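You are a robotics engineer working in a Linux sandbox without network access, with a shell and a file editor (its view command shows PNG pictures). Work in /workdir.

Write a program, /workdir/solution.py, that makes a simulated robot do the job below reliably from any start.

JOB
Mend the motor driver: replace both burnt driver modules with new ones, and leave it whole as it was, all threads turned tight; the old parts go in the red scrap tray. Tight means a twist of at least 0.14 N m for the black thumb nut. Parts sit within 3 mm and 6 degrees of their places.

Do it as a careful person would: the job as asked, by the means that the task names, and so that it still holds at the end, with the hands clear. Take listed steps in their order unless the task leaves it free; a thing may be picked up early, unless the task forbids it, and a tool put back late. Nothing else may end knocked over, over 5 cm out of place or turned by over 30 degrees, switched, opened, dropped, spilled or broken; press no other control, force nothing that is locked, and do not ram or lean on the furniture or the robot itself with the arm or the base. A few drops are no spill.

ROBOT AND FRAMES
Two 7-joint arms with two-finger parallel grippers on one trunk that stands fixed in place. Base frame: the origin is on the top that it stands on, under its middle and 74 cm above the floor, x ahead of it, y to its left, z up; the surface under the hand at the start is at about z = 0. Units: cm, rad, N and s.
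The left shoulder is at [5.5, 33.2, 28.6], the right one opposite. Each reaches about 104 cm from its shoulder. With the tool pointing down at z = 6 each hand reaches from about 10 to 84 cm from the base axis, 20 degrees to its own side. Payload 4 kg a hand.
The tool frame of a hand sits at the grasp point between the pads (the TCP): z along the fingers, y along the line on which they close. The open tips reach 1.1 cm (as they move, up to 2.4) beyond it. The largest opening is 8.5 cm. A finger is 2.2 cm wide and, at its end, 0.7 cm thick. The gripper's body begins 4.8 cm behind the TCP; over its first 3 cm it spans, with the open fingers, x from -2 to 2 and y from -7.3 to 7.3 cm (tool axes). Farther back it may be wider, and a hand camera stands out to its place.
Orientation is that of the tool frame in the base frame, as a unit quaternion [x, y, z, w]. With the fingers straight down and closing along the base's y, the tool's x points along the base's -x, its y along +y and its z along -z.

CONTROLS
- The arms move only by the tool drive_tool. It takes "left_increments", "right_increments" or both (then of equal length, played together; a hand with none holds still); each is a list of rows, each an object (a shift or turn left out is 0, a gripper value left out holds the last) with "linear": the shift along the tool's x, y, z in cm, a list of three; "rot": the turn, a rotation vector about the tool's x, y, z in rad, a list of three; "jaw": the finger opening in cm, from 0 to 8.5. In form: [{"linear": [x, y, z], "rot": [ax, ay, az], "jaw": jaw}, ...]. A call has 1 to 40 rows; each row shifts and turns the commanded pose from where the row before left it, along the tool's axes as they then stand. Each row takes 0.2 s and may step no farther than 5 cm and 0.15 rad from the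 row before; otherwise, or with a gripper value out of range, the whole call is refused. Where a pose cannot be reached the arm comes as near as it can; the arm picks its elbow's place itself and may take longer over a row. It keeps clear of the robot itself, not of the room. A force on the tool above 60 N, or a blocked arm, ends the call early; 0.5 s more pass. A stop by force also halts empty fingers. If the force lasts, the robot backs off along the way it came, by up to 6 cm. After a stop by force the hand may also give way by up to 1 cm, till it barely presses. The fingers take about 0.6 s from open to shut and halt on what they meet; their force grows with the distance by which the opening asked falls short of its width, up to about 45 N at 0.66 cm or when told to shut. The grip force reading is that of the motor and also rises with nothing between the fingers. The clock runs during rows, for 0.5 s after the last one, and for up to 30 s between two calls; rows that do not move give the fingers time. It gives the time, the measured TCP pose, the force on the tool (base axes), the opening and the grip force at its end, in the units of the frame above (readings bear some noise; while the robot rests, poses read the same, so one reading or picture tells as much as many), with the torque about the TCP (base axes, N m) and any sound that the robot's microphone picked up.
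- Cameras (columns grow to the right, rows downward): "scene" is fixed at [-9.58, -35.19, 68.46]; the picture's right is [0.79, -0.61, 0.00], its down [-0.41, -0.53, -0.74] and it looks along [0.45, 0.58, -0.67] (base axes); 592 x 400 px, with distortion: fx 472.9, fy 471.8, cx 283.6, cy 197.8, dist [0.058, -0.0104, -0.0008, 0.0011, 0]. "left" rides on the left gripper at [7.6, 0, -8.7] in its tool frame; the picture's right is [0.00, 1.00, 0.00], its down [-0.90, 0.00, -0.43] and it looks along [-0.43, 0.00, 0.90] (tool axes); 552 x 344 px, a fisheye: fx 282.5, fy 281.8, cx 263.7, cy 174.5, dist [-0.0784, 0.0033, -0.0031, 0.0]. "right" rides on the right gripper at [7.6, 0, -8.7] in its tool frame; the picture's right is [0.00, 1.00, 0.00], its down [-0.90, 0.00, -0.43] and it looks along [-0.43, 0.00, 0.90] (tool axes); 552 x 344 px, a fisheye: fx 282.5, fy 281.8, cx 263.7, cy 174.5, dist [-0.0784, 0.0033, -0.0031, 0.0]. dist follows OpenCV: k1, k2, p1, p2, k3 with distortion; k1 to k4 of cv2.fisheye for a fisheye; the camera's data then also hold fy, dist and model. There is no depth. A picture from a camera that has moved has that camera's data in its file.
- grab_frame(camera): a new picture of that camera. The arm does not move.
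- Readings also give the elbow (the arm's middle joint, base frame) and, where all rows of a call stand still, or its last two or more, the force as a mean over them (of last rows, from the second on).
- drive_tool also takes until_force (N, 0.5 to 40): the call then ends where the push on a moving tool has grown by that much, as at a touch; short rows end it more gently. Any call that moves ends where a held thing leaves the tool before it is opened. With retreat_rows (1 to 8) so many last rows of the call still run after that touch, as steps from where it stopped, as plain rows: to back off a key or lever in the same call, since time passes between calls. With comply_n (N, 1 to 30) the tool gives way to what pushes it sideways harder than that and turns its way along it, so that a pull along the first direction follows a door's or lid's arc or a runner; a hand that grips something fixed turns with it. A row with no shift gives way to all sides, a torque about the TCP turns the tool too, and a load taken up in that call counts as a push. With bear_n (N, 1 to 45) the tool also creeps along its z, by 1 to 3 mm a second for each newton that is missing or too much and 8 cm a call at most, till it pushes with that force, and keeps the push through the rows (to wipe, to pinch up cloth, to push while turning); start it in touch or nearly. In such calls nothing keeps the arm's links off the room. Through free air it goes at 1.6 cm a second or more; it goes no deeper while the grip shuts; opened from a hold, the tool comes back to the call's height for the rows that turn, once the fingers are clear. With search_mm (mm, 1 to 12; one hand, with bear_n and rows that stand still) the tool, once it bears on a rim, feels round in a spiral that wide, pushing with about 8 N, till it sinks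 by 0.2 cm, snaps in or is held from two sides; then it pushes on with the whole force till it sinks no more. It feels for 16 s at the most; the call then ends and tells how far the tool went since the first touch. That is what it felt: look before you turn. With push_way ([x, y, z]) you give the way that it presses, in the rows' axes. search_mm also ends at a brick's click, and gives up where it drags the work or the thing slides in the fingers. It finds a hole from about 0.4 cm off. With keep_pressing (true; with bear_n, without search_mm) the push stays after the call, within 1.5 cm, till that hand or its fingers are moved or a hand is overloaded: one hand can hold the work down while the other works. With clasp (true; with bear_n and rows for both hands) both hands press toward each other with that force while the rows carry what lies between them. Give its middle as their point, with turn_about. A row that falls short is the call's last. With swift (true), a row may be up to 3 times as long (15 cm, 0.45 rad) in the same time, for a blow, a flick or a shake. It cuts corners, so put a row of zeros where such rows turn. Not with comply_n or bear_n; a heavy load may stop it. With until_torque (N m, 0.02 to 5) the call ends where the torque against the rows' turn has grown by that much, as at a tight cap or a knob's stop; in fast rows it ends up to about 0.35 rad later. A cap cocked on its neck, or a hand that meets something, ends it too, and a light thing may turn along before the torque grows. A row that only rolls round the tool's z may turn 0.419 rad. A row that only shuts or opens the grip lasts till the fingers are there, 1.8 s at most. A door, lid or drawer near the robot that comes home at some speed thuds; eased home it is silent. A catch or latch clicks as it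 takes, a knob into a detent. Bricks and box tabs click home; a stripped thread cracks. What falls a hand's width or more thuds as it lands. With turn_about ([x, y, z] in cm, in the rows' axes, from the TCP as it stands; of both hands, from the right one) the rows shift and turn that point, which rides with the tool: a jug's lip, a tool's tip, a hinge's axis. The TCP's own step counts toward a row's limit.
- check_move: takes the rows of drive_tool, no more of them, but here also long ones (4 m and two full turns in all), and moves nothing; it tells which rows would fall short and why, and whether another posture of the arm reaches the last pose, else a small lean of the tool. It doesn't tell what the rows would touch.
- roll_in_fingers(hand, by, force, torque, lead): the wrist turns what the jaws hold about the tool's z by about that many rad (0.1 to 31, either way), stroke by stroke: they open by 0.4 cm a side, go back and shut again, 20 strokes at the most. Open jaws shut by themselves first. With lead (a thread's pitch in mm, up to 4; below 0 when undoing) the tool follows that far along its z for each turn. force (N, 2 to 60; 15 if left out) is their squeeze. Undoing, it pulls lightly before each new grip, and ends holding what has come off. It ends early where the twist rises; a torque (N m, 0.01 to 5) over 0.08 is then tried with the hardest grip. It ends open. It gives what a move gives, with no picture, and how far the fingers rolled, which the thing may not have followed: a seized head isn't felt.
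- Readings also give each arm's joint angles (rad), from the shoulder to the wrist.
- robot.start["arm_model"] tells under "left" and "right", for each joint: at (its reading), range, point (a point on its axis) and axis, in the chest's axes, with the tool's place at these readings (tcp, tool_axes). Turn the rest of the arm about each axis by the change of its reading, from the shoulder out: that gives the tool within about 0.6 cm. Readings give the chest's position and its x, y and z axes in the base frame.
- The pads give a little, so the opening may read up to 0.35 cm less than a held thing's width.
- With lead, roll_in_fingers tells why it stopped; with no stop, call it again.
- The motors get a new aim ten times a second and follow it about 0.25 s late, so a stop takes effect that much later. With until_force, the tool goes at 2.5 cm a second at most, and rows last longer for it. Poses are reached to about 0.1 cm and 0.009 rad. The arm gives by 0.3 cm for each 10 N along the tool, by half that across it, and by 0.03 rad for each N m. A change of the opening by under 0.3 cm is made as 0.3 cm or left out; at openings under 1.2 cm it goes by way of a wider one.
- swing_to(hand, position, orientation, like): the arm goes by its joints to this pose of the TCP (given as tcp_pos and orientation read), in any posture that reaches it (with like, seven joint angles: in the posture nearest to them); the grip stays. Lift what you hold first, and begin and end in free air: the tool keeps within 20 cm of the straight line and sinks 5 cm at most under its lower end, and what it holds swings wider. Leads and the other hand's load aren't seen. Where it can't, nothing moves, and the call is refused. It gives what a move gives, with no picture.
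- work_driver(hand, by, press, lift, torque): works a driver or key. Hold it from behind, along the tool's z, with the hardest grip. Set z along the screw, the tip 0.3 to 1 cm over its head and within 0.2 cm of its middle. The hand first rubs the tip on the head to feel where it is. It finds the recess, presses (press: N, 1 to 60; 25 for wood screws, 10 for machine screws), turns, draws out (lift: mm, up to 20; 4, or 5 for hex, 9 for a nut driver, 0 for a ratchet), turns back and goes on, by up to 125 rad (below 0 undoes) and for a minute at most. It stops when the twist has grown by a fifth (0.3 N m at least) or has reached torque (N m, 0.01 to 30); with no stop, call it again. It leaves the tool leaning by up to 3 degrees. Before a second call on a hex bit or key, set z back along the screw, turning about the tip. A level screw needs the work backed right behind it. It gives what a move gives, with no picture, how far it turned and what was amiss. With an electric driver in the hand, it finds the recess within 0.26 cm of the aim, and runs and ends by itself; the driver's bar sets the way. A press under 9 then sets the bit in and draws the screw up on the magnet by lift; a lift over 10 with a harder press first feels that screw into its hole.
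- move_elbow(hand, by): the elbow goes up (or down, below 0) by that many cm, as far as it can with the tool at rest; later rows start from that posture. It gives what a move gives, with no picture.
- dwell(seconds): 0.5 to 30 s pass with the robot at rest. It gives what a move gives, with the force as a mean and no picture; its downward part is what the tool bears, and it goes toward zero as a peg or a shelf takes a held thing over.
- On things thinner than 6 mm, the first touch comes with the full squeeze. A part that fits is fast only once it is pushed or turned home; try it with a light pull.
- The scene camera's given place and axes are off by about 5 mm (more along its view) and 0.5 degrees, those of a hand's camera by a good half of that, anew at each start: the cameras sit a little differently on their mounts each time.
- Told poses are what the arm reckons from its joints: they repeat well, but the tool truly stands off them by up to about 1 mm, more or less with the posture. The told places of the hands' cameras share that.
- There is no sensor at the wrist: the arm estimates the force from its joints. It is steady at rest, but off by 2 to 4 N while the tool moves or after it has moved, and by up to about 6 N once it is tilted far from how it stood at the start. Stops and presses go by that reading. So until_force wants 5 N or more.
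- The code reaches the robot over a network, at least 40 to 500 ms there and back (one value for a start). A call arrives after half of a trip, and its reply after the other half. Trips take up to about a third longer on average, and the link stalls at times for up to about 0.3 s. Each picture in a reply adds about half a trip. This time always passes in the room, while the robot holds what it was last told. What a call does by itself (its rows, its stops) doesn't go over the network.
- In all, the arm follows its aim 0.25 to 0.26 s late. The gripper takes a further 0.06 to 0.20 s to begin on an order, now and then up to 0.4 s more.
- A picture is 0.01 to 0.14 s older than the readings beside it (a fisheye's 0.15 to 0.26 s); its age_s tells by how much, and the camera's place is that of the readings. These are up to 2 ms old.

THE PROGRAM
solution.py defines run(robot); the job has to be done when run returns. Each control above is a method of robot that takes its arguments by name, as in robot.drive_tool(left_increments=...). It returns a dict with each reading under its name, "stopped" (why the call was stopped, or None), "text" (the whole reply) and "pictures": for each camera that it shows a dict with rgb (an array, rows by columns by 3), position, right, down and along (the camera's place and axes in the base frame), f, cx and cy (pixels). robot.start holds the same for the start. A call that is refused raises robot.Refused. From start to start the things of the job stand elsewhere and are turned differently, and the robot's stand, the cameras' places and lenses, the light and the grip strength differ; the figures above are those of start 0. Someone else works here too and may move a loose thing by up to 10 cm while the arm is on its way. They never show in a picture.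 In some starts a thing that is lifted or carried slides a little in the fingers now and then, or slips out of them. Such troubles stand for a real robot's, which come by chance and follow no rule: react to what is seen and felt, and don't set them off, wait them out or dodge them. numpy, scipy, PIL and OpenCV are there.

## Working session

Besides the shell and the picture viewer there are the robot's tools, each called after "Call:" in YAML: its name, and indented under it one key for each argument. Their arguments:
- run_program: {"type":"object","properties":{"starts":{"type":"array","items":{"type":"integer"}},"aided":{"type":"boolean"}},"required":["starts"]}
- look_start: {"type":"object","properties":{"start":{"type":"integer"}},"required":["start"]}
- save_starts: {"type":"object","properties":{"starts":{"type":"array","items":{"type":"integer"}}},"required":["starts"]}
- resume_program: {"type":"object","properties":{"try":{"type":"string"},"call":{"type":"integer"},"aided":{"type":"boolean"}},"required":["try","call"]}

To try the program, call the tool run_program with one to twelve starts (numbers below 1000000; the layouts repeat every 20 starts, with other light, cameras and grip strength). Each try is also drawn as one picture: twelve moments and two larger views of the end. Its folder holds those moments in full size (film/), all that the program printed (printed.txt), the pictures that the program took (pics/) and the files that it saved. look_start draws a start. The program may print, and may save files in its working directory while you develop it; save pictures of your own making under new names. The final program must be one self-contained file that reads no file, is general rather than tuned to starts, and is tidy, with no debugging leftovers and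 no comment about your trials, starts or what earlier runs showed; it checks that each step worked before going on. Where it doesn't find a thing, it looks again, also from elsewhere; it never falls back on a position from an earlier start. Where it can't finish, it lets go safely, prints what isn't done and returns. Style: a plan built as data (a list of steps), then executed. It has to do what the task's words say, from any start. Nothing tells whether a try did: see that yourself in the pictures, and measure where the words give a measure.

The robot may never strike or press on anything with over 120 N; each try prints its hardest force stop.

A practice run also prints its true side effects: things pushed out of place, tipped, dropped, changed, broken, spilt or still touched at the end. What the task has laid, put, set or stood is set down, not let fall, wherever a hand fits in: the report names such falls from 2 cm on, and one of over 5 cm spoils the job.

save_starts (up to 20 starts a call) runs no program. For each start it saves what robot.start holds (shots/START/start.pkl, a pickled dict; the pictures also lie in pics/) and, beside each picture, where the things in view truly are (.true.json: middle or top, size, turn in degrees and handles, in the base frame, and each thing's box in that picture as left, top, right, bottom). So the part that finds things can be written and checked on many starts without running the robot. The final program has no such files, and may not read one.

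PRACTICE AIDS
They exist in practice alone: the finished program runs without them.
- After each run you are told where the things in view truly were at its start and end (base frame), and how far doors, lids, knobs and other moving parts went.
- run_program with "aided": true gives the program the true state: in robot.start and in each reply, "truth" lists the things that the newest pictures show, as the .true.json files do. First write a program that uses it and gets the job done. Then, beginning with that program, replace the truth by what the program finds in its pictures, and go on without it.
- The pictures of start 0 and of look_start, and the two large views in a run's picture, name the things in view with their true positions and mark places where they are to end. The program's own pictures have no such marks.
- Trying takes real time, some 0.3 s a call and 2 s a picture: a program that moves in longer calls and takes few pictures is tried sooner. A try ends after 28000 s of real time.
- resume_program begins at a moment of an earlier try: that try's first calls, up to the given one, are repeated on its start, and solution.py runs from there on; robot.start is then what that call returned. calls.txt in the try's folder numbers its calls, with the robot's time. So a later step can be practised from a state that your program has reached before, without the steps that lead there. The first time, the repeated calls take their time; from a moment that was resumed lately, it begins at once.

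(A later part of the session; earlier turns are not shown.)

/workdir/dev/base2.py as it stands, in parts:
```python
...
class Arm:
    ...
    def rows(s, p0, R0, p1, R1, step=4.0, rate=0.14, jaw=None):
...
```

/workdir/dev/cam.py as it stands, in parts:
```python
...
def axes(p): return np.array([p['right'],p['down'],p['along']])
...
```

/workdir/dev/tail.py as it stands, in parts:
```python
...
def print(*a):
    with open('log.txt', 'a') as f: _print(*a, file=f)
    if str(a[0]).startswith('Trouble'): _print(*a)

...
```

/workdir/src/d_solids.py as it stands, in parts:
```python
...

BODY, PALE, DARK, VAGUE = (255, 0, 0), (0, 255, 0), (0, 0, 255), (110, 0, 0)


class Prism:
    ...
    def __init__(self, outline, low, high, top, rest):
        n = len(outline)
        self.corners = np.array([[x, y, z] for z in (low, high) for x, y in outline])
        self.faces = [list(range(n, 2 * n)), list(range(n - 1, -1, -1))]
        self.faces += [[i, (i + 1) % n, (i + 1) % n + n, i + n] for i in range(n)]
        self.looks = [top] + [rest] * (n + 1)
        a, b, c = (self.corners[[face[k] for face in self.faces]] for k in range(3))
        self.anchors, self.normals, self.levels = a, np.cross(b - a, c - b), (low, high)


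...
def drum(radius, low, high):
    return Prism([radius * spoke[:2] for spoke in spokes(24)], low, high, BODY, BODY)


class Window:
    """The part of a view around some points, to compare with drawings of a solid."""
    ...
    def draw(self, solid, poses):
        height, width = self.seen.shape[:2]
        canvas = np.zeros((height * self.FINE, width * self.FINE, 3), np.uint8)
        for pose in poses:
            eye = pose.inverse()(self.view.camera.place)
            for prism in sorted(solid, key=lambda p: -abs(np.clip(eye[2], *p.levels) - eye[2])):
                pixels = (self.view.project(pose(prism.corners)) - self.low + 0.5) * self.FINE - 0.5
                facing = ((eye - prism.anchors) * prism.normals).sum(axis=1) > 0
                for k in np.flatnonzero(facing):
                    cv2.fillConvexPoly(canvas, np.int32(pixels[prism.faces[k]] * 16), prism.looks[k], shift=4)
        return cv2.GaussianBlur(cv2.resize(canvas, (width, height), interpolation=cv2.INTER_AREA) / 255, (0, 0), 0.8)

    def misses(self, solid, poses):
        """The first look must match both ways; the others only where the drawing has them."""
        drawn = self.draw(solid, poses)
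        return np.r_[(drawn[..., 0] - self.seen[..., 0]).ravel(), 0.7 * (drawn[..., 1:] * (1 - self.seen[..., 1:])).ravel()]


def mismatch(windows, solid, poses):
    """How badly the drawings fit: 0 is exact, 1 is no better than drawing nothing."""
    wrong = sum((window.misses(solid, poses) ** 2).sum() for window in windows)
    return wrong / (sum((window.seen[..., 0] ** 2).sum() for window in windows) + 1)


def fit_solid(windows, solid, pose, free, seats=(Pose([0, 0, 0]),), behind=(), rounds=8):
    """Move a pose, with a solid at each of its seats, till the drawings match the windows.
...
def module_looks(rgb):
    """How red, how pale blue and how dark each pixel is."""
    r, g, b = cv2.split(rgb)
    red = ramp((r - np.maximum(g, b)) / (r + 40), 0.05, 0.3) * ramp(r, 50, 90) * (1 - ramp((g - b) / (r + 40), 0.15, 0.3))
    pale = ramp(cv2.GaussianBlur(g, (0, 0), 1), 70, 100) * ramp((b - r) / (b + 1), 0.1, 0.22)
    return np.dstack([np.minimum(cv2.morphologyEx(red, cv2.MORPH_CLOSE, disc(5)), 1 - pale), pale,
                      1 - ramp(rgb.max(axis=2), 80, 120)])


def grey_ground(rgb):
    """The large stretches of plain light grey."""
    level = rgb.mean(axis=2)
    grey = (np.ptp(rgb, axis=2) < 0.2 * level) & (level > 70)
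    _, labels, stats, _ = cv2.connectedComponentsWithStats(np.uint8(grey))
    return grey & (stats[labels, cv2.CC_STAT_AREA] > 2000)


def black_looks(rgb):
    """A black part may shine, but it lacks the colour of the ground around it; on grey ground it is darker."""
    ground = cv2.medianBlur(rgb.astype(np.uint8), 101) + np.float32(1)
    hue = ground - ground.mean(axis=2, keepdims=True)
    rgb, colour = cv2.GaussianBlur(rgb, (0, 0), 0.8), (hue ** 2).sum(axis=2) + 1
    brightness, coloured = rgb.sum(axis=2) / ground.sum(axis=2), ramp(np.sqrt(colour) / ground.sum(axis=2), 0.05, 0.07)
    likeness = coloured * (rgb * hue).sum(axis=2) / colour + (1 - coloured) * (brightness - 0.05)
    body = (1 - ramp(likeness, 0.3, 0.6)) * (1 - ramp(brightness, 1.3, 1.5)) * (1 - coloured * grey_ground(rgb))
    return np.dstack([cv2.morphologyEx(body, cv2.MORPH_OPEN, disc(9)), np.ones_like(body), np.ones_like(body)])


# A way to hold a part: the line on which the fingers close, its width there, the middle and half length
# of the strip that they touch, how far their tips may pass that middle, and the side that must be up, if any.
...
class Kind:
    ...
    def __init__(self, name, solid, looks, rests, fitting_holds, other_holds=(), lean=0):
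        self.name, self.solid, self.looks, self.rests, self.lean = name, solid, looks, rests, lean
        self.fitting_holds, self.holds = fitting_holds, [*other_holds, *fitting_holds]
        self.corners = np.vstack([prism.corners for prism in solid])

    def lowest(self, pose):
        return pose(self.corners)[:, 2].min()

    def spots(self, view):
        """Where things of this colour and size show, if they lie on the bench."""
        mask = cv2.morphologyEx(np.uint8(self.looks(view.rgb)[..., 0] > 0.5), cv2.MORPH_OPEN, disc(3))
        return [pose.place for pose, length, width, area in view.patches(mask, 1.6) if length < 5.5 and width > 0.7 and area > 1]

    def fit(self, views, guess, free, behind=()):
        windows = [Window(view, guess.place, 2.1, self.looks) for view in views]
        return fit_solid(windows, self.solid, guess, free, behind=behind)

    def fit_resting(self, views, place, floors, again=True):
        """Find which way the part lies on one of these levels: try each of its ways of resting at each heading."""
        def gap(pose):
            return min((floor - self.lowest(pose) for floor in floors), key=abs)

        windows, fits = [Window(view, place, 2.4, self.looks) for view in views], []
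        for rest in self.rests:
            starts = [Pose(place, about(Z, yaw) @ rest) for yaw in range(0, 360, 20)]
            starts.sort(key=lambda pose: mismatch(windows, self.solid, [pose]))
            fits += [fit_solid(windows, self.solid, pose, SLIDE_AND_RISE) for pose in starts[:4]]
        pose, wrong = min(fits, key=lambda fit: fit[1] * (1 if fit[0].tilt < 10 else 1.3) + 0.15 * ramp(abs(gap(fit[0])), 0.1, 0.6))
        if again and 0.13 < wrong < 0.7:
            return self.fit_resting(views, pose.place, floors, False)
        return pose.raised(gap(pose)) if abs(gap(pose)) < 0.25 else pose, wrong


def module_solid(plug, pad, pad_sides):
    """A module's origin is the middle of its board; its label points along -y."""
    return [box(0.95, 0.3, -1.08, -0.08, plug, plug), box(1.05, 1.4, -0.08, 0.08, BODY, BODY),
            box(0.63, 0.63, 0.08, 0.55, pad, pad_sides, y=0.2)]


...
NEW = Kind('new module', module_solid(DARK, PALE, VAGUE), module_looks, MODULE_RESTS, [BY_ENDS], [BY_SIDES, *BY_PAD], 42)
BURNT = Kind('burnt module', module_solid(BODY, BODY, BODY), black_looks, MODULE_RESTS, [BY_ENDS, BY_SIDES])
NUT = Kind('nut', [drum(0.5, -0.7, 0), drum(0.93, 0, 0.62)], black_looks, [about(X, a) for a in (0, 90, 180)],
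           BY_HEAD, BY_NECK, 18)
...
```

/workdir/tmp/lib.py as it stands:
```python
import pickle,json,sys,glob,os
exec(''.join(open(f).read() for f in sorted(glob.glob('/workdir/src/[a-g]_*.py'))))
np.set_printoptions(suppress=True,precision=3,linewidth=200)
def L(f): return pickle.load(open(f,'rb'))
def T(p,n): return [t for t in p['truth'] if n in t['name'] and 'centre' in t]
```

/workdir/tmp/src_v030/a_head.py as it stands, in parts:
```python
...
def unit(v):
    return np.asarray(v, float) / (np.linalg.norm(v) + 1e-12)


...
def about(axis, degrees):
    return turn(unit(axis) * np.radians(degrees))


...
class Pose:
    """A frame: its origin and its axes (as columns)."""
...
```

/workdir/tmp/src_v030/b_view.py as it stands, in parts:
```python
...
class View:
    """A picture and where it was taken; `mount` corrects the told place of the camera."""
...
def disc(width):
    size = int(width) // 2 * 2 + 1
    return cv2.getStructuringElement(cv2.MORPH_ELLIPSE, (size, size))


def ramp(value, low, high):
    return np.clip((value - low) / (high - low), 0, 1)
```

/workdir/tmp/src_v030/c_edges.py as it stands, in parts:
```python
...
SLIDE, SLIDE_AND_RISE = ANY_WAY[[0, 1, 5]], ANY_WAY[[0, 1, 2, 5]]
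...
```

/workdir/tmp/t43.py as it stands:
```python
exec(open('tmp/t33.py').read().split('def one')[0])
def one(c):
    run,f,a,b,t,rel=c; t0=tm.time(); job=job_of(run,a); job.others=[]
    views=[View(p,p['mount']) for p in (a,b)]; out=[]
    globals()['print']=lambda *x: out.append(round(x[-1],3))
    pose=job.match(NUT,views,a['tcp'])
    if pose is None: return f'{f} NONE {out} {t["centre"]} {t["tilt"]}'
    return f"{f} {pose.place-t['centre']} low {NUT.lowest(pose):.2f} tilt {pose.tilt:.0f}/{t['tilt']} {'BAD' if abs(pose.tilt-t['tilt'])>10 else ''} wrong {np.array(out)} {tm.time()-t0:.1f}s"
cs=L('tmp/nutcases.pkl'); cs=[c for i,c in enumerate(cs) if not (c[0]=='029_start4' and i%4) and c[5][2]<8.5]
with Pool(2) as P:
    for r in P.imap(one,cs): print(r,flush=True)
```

View /workdir/tmp/v.png

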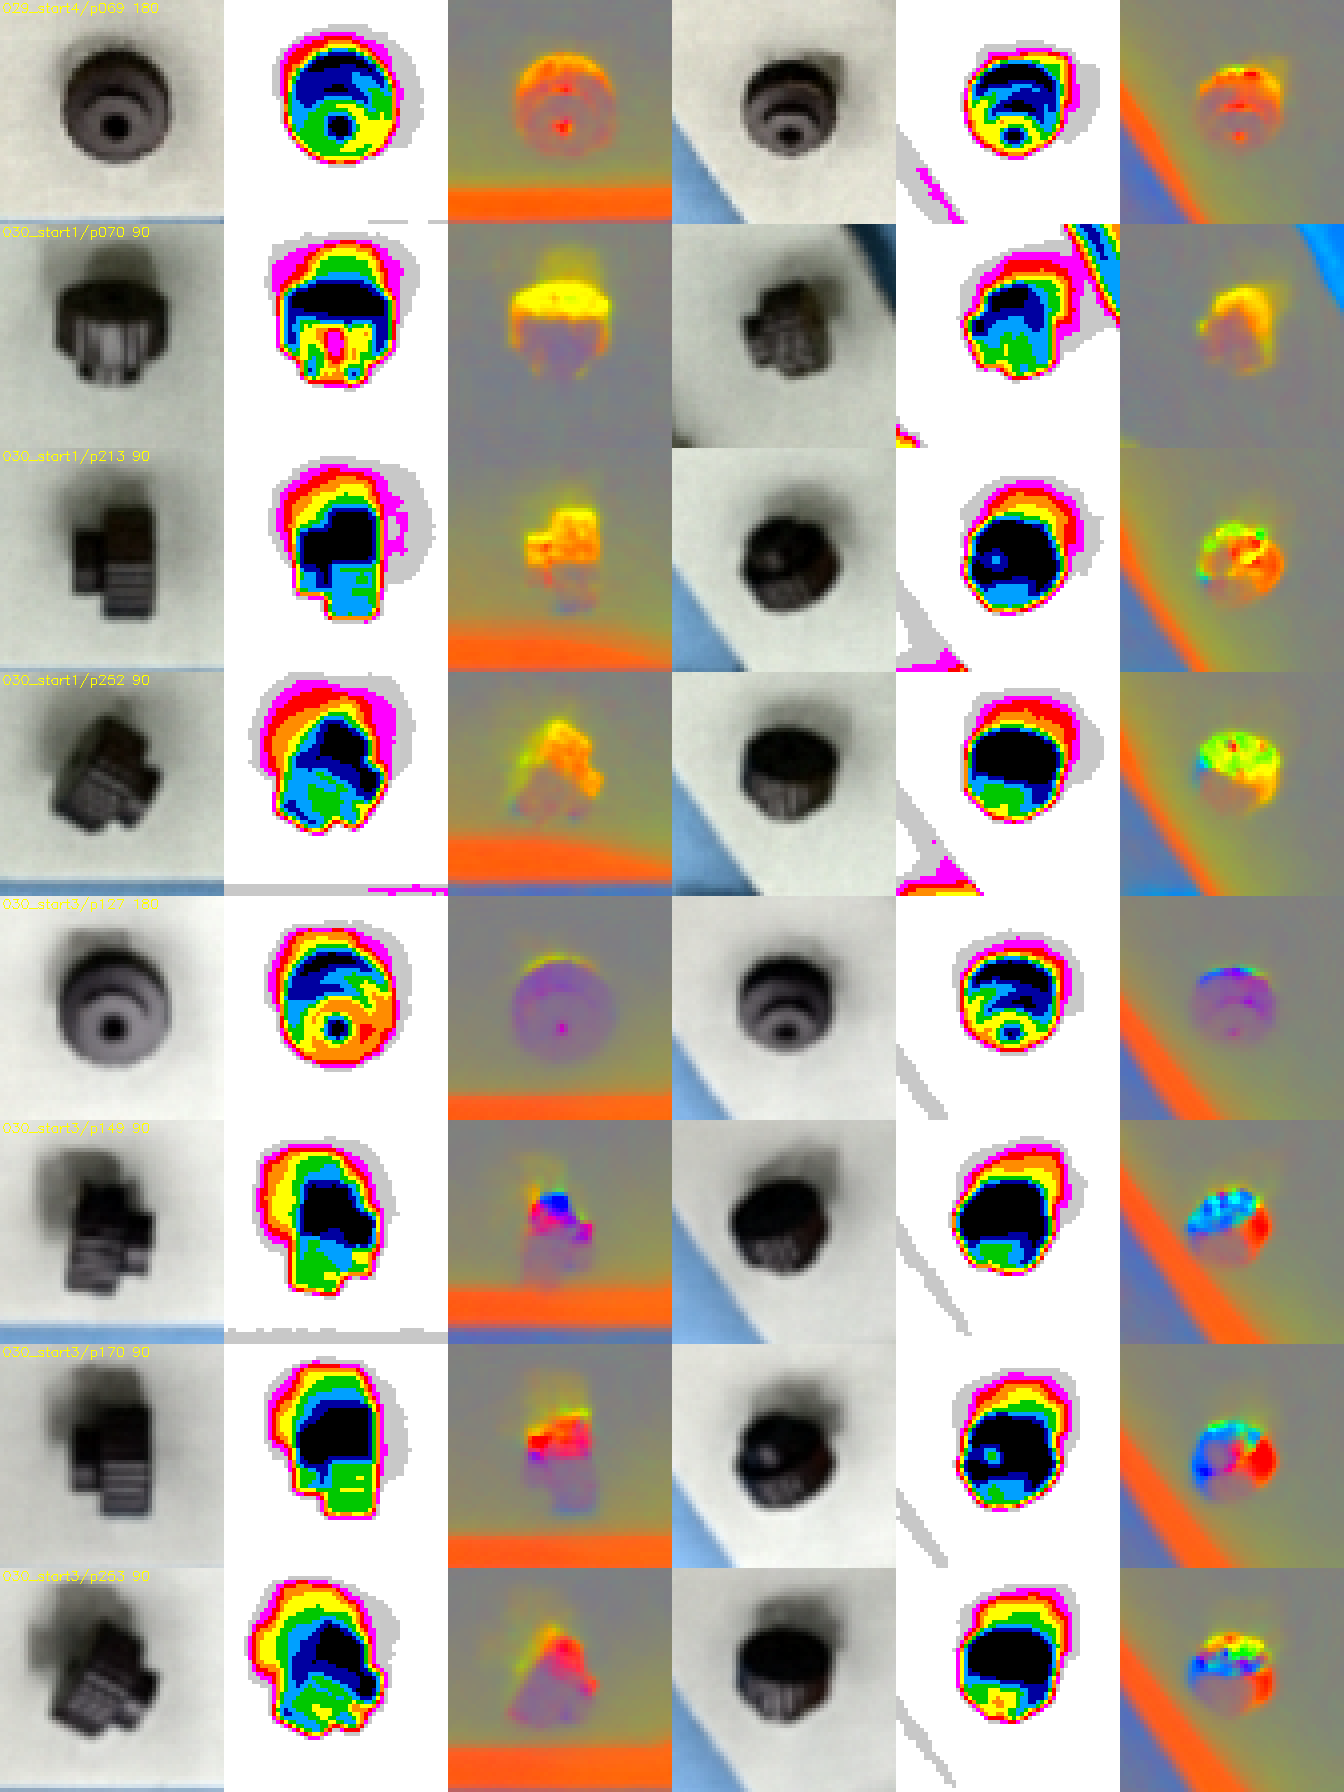

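```bash
cd /workdir && python3 - <<'E'
import re
s=open('src/d_solids.py').read()
s=s.replace('''BODY, PALE, DARK, VAGUE = (255, 0, 0), (0, 255, 0), (0, 0, 255), (110, 0, 0)
''','''# A part is drawn in three looks: its own colour, pale and dark. Black faces are dark unless they face the light above.
BODY, PALE, DARK, VAGUE, BLACK = (255, 0, 0), (0, 255, 0), (0, 0, 255), (110, 0, 0), (255, 0, 255)
''')
s=s.replace('''        self.anchors, self.normals, self.levels = a, np.cross(b - a, c - b), (low, high)
''','''        self.anchors, self.normals, self.levels = a, np.array([unit(n) for n in np.cross(b - a, c - b)]), (low, high)
''')
s=s.replace("low, high, BODY, BODY)\n","low, high, BLACK, BLACK)\n")
s=s.replace('''                    cv2.fillConvexPoly(canvas, np.int32(pixels[prism.faces[k]] * 16), prism.looks[k], shift=4)
''','''                    look = BODY if prism.looks[k] is BLACK and prism.normals[k] @ pose.axes[2] > 0.4 else prism.looks[k]
                    cv2.fillConvexPoly(canvas, np.int32(pixels[prism.faces[k]] * 16), look, shift=4)
''')
s=s.replace('''        """The first look must match both ways; the others only where the drawing has them."""
        drawn = self.draw(solid, poses)
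        return np.r_[(drawn[..., 0] - self.seen[..., 0]).ravel(), 0.7 * (drawn[..., 1:] * (1 - self.seen[..., 1:])).ravel()]
''','''        """The drawing must cover what surely has the part's colour, and have each look only where that may be."""
        drawn = self.draw(solid, poses)
        wrong = drawn * (1 - self.seen[..., 1:]) * [1, 0.7, 0.7]
        wrong[..., 0] -= (1 - drawn[..., 0]) * self.seen[..., 0]
        return wrong.ravel()
''')
s=s.replace("(window.seen[..., 0] ** 2).sum()","(window.seen[..., :2].mean(axis=2) ** 2).sum()")
s=s.replace('''    """How red, how pale blue and how dark each pixel is."""''','''    """How surely and how possibly red, how pale blue and how dark each pixel is."""''')
s=s.replace('''    return np.dstack([np.minimum(cv2.morphologyEx(red, cv2.MORPH_CLOSE, disc(5)), 1 - pale), pale,
                      1 - ramp(rgb.max(axis=2), 80, 120)])
''','''    red = np.minimum(cv2.morphologyEx(red, cv2.MORPH_CLOSE, disc(5)), 1 - pale)
    return np.dstack([red, red, pale, 1 - ramp(rgb.max(axis=2), 80, 120)])
''')
a=s.index("    likeness = coloured"); b=s.index("# A way to hold")
s=s[:a]+'''    hueless = (1 - ramp((rgb * hue).sum(axis=2) / colour, 0.3, 0.6)) * (1 - ramp(brightness, 1.3, 1.5)) * ~grey_ground(rgb)
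    dark, dim = 1 - ramp(brightness, 0.15, 0.35), 1 - ramp(brightness, 0.6, 0.85)
    possibly = cv2.morphologyEx(np.float32(coloured * hueless + (1 - coloured) * dim), cv2.MORPH_OPEN, disc(9))
    dark = np.maximum(dark, coloured)
    return np.dstack([np.minimum(possibly, dark), possibly, np.ones_like(dark), dark])


'''+s[b:]
s=s.replace("self.looks(view.rgb)[..., 0] > 0.5","self.looks(view.rgb)[..., :2].mean(axis=2) > 0.45")
s=s.replace("module_solid(BODY, BODY, BODY)","module_solid(BODY, BODY, BODY)")
open('src/d_solids.py','w').write(s)
E
time python3 tmp/t43.py
```

```text
runs/029_start4/p069.pkl [ 0.097  0.014 -0.08 ] low 1.00 tilt 180/180  wrong [0.02] 1.7s
runs/029_start4/p161.pkl [ 0.091  0.023 -0.08 ] low 1.00 tilt 180/180  wrong [0.02] 1.7s
runs/029_start4/p257.pkl [ 0.114  0.051 -0.08 ] low 1.00 tilt 180/180  wrong [0.023] 1.9s
runs/029_start4/p342.pkl [ 0.145 -0.023 -0.08 ] low 1.00 tilt 180/180  wrong [0.02] 1.7s
runs/030_start1/p070.pkl [ 0.159  0.039 -0.3  ] low 1.00 tilt 0/90 BAD wrong [0.32] 3.2s
runs/030_start1/p148.pkl [ 0.09   0.105 -0.08 ] low 1.00 tilt 180/180  wrong [0.025] 1.8s
runs/030_start1/p168.pkl [ 0.087  0.113 -0.08 ] low 1.00 tilt 180/180  wrong [0.024] 2.2s
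runs/030_start1/p191.pkl [ 0.037  0.038 -0.07 ] low 1.00 tilt 90/90  wrong [0.03] 1.6s
runs/030_start1/p213.pkl [ 0.052  0.097 -0.07 ] low 1.00 tilt 90/90  wrong [0.033] 1.7s
runs/030_start1/p231.pkl [ 0.082 -0.064 -0.3  ] low 1.00 tilt 0/90 BAD wrong [0.047] 1.8s
runs/030_start1/p252.pkl [ 0.156  0.203 -0.3  ] low 1.00 tilt 0/90 BAD wrong [0.03] 1.9s
runs/030_start1/p274.pkl [ 0.057  0.095 -0.07 ] low 1.00 tilt 90/90  wrong [0.033] 1.8s
runs/030_start1/p295.pkl [ 0.048  0.171 -0.3  ] low 1.00 tilt 0/90 BAD wrong [0.031] 1.8s
runs/030_start1/p317.pkl [ 0.039  0.109 -0.07 ] low 1.00 tilt 90/90  wrong [0.036] 1.8s
runs/030_start17/p054.pkl NONE [np.float64(0.786)] [35.3, 15.0, 8.2] 0
runs/030_start2/p073.pkl [-0.123  0.14  -0.623] low 0.38 tilt 0/180 BAD wrong [0.025] 1.8s
runs/030_start2/p127.pkl NONE [] [23.4, 0.3, 3.3] 177
runs/030_start3/p127.pkl [ 0.043  0.075 -0.08 ] low 1.00 tilt 180/180  wrong [0.033] 1.9s
runs/030_start3/p149.pkl [-0.012  0.194 -0.606] low 0.69 tilt 0/90 BAD wrong [0.053] 1.9s
runs/030_start3/p170.pkl [ 0.1    0.032 -0.3  ] low 1.00 tilt 0/90 BAD wrong [0.069] 1.8s
runs/030_start3/p191.pkl [-0.014  0.147 -0.069] low 1.31 tilt 180/90 BAD wrong [0.034] 1.8s
runs/030_start3/p213.pkl [ 0.117  0.087 -0.3  ] low 1.00 tilt 0/90 BAD wrong [0.067] 1.8s
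runs/030_start3/p231.pkl [-0.004 -0.078 -0.3  ] low 1.00 tilt 0/90 BAD wrong [0.034] 1.6s
runs/030_start3/p253.pkl [ 0.111  0.244 -0.3  ] low 1.00 tilt 0/90 BAD wrong [0.023] 1.8s
runs/030_start3/p271.pkl [-0.034  0.17  -0.626] low 0.67 tilt 0/90 BAD wrong [0.041] 1.7s
runs/030_start3/p292.pkl [ 0.112 -0.019 -0.3  ] low 1.00 tilt 0/90 BAD wrong [0.073] 1.8s
runs/030_start4/p169.pkl NONE [] [29.8, 22.3, 1.9] 51
runs/030_start4/p320.pkl NONE [] [29.8, 22.3, 1.9] 51
runs/030_start4/p458.pkl NONE [] [29.8, 22.3, 1.9] 51
real	0m25.484s
user	0m45.087s
sys	0m1.613s
```

```bash
cd /workdir && cat > tmp/t45.py <<'E'
exec(open('tmp/lib.py').read())
cs=L('tmp/nutcases.pkl'); rows=[]
pick=sys.argv[1:]
for run,f,a,b,t,rel in cs:
    if f[5:-4] not in pick: continue
    views=[View(p,p['mount']) for p in (a,b)]; place=np.array(t['centre']); wins=[Window(v,place,2.1,NUT.looks) for v in views]
    row=[]; z=lambda im: cv2.resize(np.float32(im),(150,150),interpolation=cv2.INTER_NEAREST)
    for w in wins:
        h,wd=w.seen.shape[:2]; row+=[z(w.view.rgb[w.low[1]:w.low[1]+h,w.low[0]:w.low[0]+wd]*1.5), z(w.seen[...,[1,0,3]]*255)]
    for rest in NUT.rests:
        starts=[Pose(place,about(Z,yaw)@rest) for yaw in range(0,360,20)]; starts.sort(key=lambda p:mismatch(wins,NUT.solid,[p]))
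        p,wr=min((fit_solid(wins,NUT.solid,p,SLIDE_AND_RISE) for p in starts[:4]),key=lambda f:f[1])
        print(f,p.place-place,round(p.tilt),round(NUT.lowest(p),2),round(wr,3))
        for w in wins:
            h,wd=w.seen.shape[:2]; im=z(w.view.rgb[w.low[1]:w.low[1]+h,w.low[0]:w.low[0]+wd]*1.5); d=cv2.resize(w.draw(NUT.solid,[p]),(150,150))
            for ch,col in ((0,(255,0,0)),(2,(0,255,255))): cv2.drawContours(im,cv2.findContours(np.uint8(d[...,ch]>0.5),0,1)[0],-1,col)
            row.append(im)
    rows.append(np.uint8(np.hstack(row).clip(0,255)))
cv2.imwrite('tmp/v.png',np.vstack(rows)[...,::-1])
E
python3 tmp/t45.py 030_start1/p070 030_start1/p252 030_start3/p253 030_start3/p149 030_start3/p170 030_start2/p073
```

```text
runs/030_start1/p070.pkl [ 0.161  0.044 -0.495] 0 0.81 0.076
runs/030_start1/p070.pkl [ 0.028  0.061 -0.261] 90 0.81 0.081
runs/030_start1/p070.pkl [0.156 0.046 0.005] 180 1.38 0.094
runs/030_start1/p252.pkl [ 0.156  0.205 -0.525] 0 0.77 0.03
runs/030_start1/p252.pkl [ 0.051  0.048 -0.208] 90 0.86 0.024
runs/030_start1/p252.pkl [0.152 0.203 0.05 ] 180 1.43 0.031
runs/030_start2/p073.pkl [-0.124  0.139 -0.619] 0 0.38 0.025
runs/030_start2/p073.pkl [-0.158  0.136 -0.333] 90 0.44 0.096
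runs/030_start2/p073.pkl [-0.112  0.151 -0.066] 180 1.01 0.052
runs/030_start3/p149.pkl [-0.005  0.203 -0.582] 0 0.72 0.053
runs/030_start3/p149.pkl [-0.018  0.086 -0.171] 90 0.9 0.037
runs/030_start3/p149.pkl [-0.013  0.194 -0.019] 180 1.36 0.05
runs/030_start3/p170.pkl [ 0.101  0.03  -0.415] 0 0.88 0.069
runs/030_start3/p170.pkl [-0.058 -0.014 -0.183] 90 0.89 0.094
runs/030_start3/p170.pkl [0.112 0.037 0.195] 180 1.57 0.068
runs/030_start3/p253.pkl [ 0.106  0.237 -0.501] 0 0.8 0.023
runs/030_start3/p253.pkl [ 0.035  0.098 -0.167] 90 0.9 0.035
runs/030_start3/p253.pkl [0.102 0.243 0.086] 180 1.47 0.023
```

View /workdir/tmp/v.png

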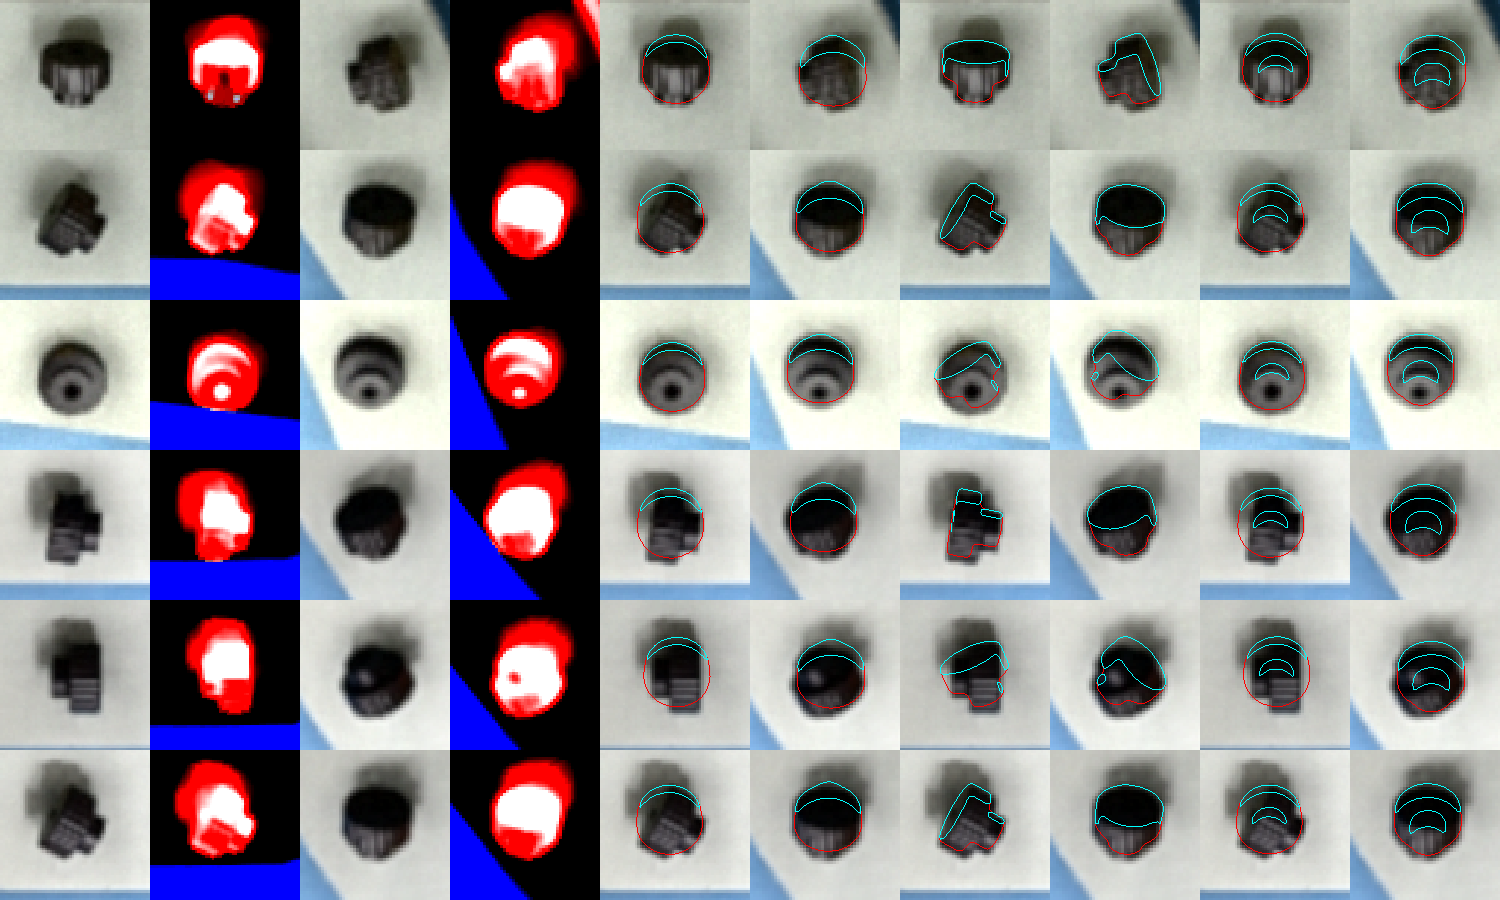

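```bash
cd /workdir && python3 - <<'E'
s=open('src/d_solids.py').read()
s=s.replace('''                    look = BODY if prism.looks[k] is BLACK and prism.normals[k] @ pose.axes[2] > 0.4 else prism.looks[k]
''','''                    upward = ramp(prism.normals[k] @ pose.axes[2], 0, 1)
                    look = prism.looks[k] or (255, 255 * (upward > 0.9) * 1.0, 255 * (upward < 0.4) * 1.0)
''')
s=s.replace("(110, 0, 0), (255, 0, 255)","(110, 0, 0), None")
s=s.replace("np.ones_like(dark), dark])","np.maximum(ramp(brightness, 0.08, 0.22), coloured), dark])")
s=s.replace('''            starts = [Pose(place, about(Z, yaw) @ rest) for yaw in range(0, 360, 20)]
''','''            lift = gap(Pose(place, rest))
            starts = [Pose(place + Z * lift * (abs(lift) < 0.6), about(Z, yaw) @ rest) for yaw in range(0, 360, 20)]
''')
open('src/d_solids.py','w').write(s)
E
time python3 tmp/t43.py
```

```text
runs/029_start4/p069.pkl [ 0.083  0.012 -0.08 ] low 1.00 tilt 180/180  wrong [0.068] 2.4s
runs/029_start4/p161.pkl [ 0.076  0.022 -0.08 ] low 1.00 tilt 180/180  wrong [0.081] 2.6s
runs/029_start4/p257.pkl [ 0.09   0.037 -0.08 ] low 1.00 tilt 180/180  wrong [0.085] 2.5s
runs/029_start4/p342.pkl [ 0.129 -0.035 -0.08 ] low 1.00 tilt 180/180  wrong [0.078] 2.4s
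runs/030_start1/p070.pkl [ 0.133  0.042 -0.3  ] low 1.00 tilt 0/90 BAD wrong [0.381] 4.0s
runs/030_start1/p148.pkl [ 0.074  0.104 -0.08 ] low 1.00 tilt 180/180  wrong [0.081] 2.4s
runs/030_start1/p168.pkl [ 0.06  0.1  -0.08] low 1.00 tilt 180/180  wrong [0.075] 2.0s
runs/030_start1/p191.pkl [ 0.03  0.08 -0.07] low 1.00 tilt 90/90  wrong [0.046] 2.1s
runs/030_start1/p213.pkl [ 0.018  0.09  -0.07 ] low 1.00 tilt 90/90  wrong [0.069] 2.3s
runs/030_start1/p231.pkl [ 0.061  0.06  -0.07 ] low 1.00 tilt 90/90  wrong [0.078] 2.3s
runs/030_start1/p252.pkl [ 0.043  0.052 -0.07 ] low 1.00 tilt 90/90  wrong [0.028] 2.3s
runs/030_start1/p274.pkl [ 0.018  0.091 -0.07 ] low 1.00 tilt 90/90  wrong [0.071] 2.3s
runs/030_start1/p295.pkl [ 0.188  0.243 -0.07 ] low 1.00 tilt 90/90  wrong [0.101] 2.3s
runs/030_start1/p317.pkl [-0.015  0.077 -0.07 ] low 1.00 tilt 90/90  wrong [0.075] 2.3s
runs/030_start17/p054.pkl NONE [np.float64(0.786)] [35.3, 15.0, 8.2] 0
runs/030_start2/p073.pkl [-0.136  0.126 -0.622] low 0.38 tilt 0/180 BAD wrong [0.059] 2.4s
runs/030_start2/p127.pkl NONE [] [23.4, 0.3, 3.3] 177
runs/030_start3/p127.pkl [ 0.022  0.059 -0.08 ] low 1.00 tilt 180/180  wrong [0.078] 2.6s
runs/030_start3/p149.pkl [-0.042  0.093 -0.07 ] low 1.00 tilt 90/90  wrong [0.053] 3.0s
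runs/030_start3/p170.pkl [-0.029  0.12  -0.07 ] low 1.00 tilt 90/90  wrong [0.106] 2.6s
runs/030_start3/p191.pkl [-0.041  0.043 -0.07 ] low 1.00 tilt 90/90  wrong [0.04] 2.7s
runs/030_start3/p213.pkl [ 0.01   0.167 -0.07 ] low 1.00 tilt 90/90  wrong [0.108] 2.5s
runs/030_start3/p231.pkl [ 0.029 -0.164 -0.07 ] low 1.00 tilt 90/90  wrong [0.107] 2.4s
runs/030_start3/p253.pkl [ 0.026  0.274 -0.07 ] low 1.00 tilt 90/90  wrong [0.085] 2.5s
runs/030_start3/p271.pkl [-0.053  0.075 -0.07 ] low 1.00 tilt 90/90  wrong [0.046] 2.3s
runs/030_start3/p292.pkl [-0.012  0.055 -0.07 ] low 1.00 tilt 90/90  wrong [0.103] 2.6s
runs/030_start4/p169.pkl NONE [] [29.8, 22.3, 1.9] 51
runs/030_start4/p320.pkl NONE [] [29.8, 22.3, 1.9] 51
runs/030_start4/p458.pkl NONE [] [29.8, 22.3, 1.9] 51
real	0m32.769s
user	0m58.894s
sys	0m1.650s
```

```bash
cd /workdir && python3 - <<'E'
s=open('src/d_solids.py').read()
s=s.replace('''        self.corners = np.vstack([prism.corners for prism in solid])

''','''        self.corners = np.vstack([prism.corners for prism in solid])
        self.radius = np.linalg.norm(self.corners, axis=1).max()

''')
s=s.replace("Window(view, guess.place, 2.1, self.looks)","Window(view, guess.place, self.radius + 0.35, self.looks)")
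s=s.replace("Window(view, place, 2.4, self.looks)","Window(view, place, self.radius + 0.6, self.looks)")
s=s.replace("fit[1] * (1 if fit[0].tilt < 10 else 1.3) + 0.15 * ramp(abs(gap(fit[0])), 0.1, 0.6))","fit[1] + 0.02 * (fit[0].tilt > 10) + 0.2 * ramp(abs(gap(fit[0])), 0.1, 0.5))")
open('src/d_solids.py','w').write(s)
E
python3 tmp/t43.py | awk '{$1=$1};1' | cut -c1-110; sed -i 's/job=job_of(run,a)$/job=job_of(run,a); job.others=[]/' tmp/t33.py; python3 tmp/t33.py NUT $(cd runs; ls -d 027_* 029_* | grep -v start4$) > tmp/o1.txt; wc -l tmp/o1.txt; python3 - <<'E'
import re,numpy as np
rows=[]
for l in open('/workdir/tmp/o1.txt'):
    m=re.search(r'\[(.*?)\] low (\S+) tilt (\d+)/(\d+).*wrong \[(.*?)\]',l)
    if not m or m[3]!=m[4]: print(l[:160].strip()); continue
    rows.append([*map(float,m[1].split()),float(m[5].split()[-1])])
r=np.array(rows); print(r.mean(0),r.std(0),r.max(0),r.min(0))
E
```

```text
runs/029_start4/p069.pkl [ 0.083 0.012 -0.08 ] low 1.00 tilt 180/180 wrong [0.068] 2.0s
runs/029_start4/p161.pkl [ 0.076 0.022 -0.08 ] low 1.00 tilt 180/180 wrong [0.081] 2.1s
runs/029_start4/p257.pkl [ 0.09 0.037 -0.08 ] low 1.00 tilt 180/180 wrong [0.085] 1.9s
runs/029_start4/p342.pkl [ 0.129 -0.035 -0.08 ] low 1.00 tilt 180/180 wrong [0.078] 1.9s
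runs/030_start1/p070.pkl [ 0.026 0.063 -0.07 ] low 1.00 tilt 90/90 wrong [0.071] 2.0s
runs/030_start1/p148.pkl [ 0.074 0.104 -0.08 ] low 1.00 tilt 180/180 wrong [0.081] 2.0s
runs/030_start1/p168.pkl [ 0.06 0.1 -0.08] low 1.00 tilt 180/180 wrong [0.075] 2.0s
runs/030_start1/p191.pkl [ 0.03 0.08 -0.07] low 1.00 tilt 90/90 wrong [0.046] 1.9s
runs/030_start1/p213.pkl [ 0.018 0.09 -0.07 ] low 1.00 tilt 90/90 wrong [0.069] 1.9s
runs/030_start1/p231.pkl [ 0.061 0.06 -0.07 ] low 1.00 tilt 90/90 wrong [0.078] 1.8s
runs/030_start1/p252.pkl [ 0.043 0.052 -0.07 ] low 1.00 tilt 90/90 wrong [0.028] 1.9s
runs/030_start1/p274.pkl [ 0.018 0.091 -0.07 ] low 1.00 tilt 90/90 wrong [0.071] 1.9s
runs/030_start1/p295.pkl [ 0.18 0.287 -0.07 ] low 1.00 tilt 90/90 wrong [0.105] 2.1s
runs/030_start1/p317.pkl [-0.015 0.077 -0.07 ] low 1.00 tilt 90/90 wrong [0.075] 2.0s
runs/030_start17/p054.pkl NONE [np.float64(0.653)] [35.3, 15.0, 8.2] 0
runs/030_start2/p073.pkl [-0.136 0.126 -0.622] low 0.38 tilt 0/180 BAD wrong [0.059] 2.0s
runs/030_start2/p127.pkl NONE [] [23.4, 0.3, 3.3] 177
runs/030_start3/p127.pkl [ 0.022 0.059 -0.08 ] low 1.00 tilt 180/180 wrong [0.078] 2.0s
runs/030_start3/p149.pkl [-0.042 0.093 -0.07 ] low 1.00 tilt 90/90 wrong [0.053] 2.0s
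runs/030_start3/p170.pkl [-0.029 0.12 -0.07 ] low 1.00 tilt 90/90 wrong [0.106] 2.2s
runs/030_start3/p191.pkl [-0.041 0.043 -0.07 ] low 1.00 tilt 90/90 wrong [0.04] 1.9s
runs/030_start3/p213.pkl [ 0.01 0.167 -0.07 ] low 1.00 tilt 90/90 wrong [0.108] 2.0s
runs/030_start3/p231.pkl [ 0.029 -0.164 -0.07 ] low 1.00 tilt 90/90 wrong [0.107] 1.9s
runs/030_start3/p253.pkl [ 0.272 0.297 -0.07 ] low 1.00 tilt 90/90 wrong [0.09] 2.1s
runs/030_start3/p271.pkl [-0.053 0.075 -0.07 ] low 1.00 tilt 90/90 wrong [0.046] 1.9s
runs/030_start3/p292.pkl [-0.012 0.055 -0.07 ] low 1.00 tilt 90/90 wrong [0.103] 1.9s
runs/030_start4/p169.pkl NONE [] [29.8, 22.3, 1.9] 51
runs/030_start4/p320.pkl NONE [] [29.8, 22.3, 1.9] 51
runs/030_start4/p458.pkl NONE [] [29.8, 22.3, 1.9] 51
76 tmp/o1.txt
[0.01325    0.00560526 0.         0.01617105] [0.07235187 0.05031377 0.         0.00339267] [ 0.173  0.133 -0.     0.03 ] [-0.193 -0.097 -0.     0.01 ]
```

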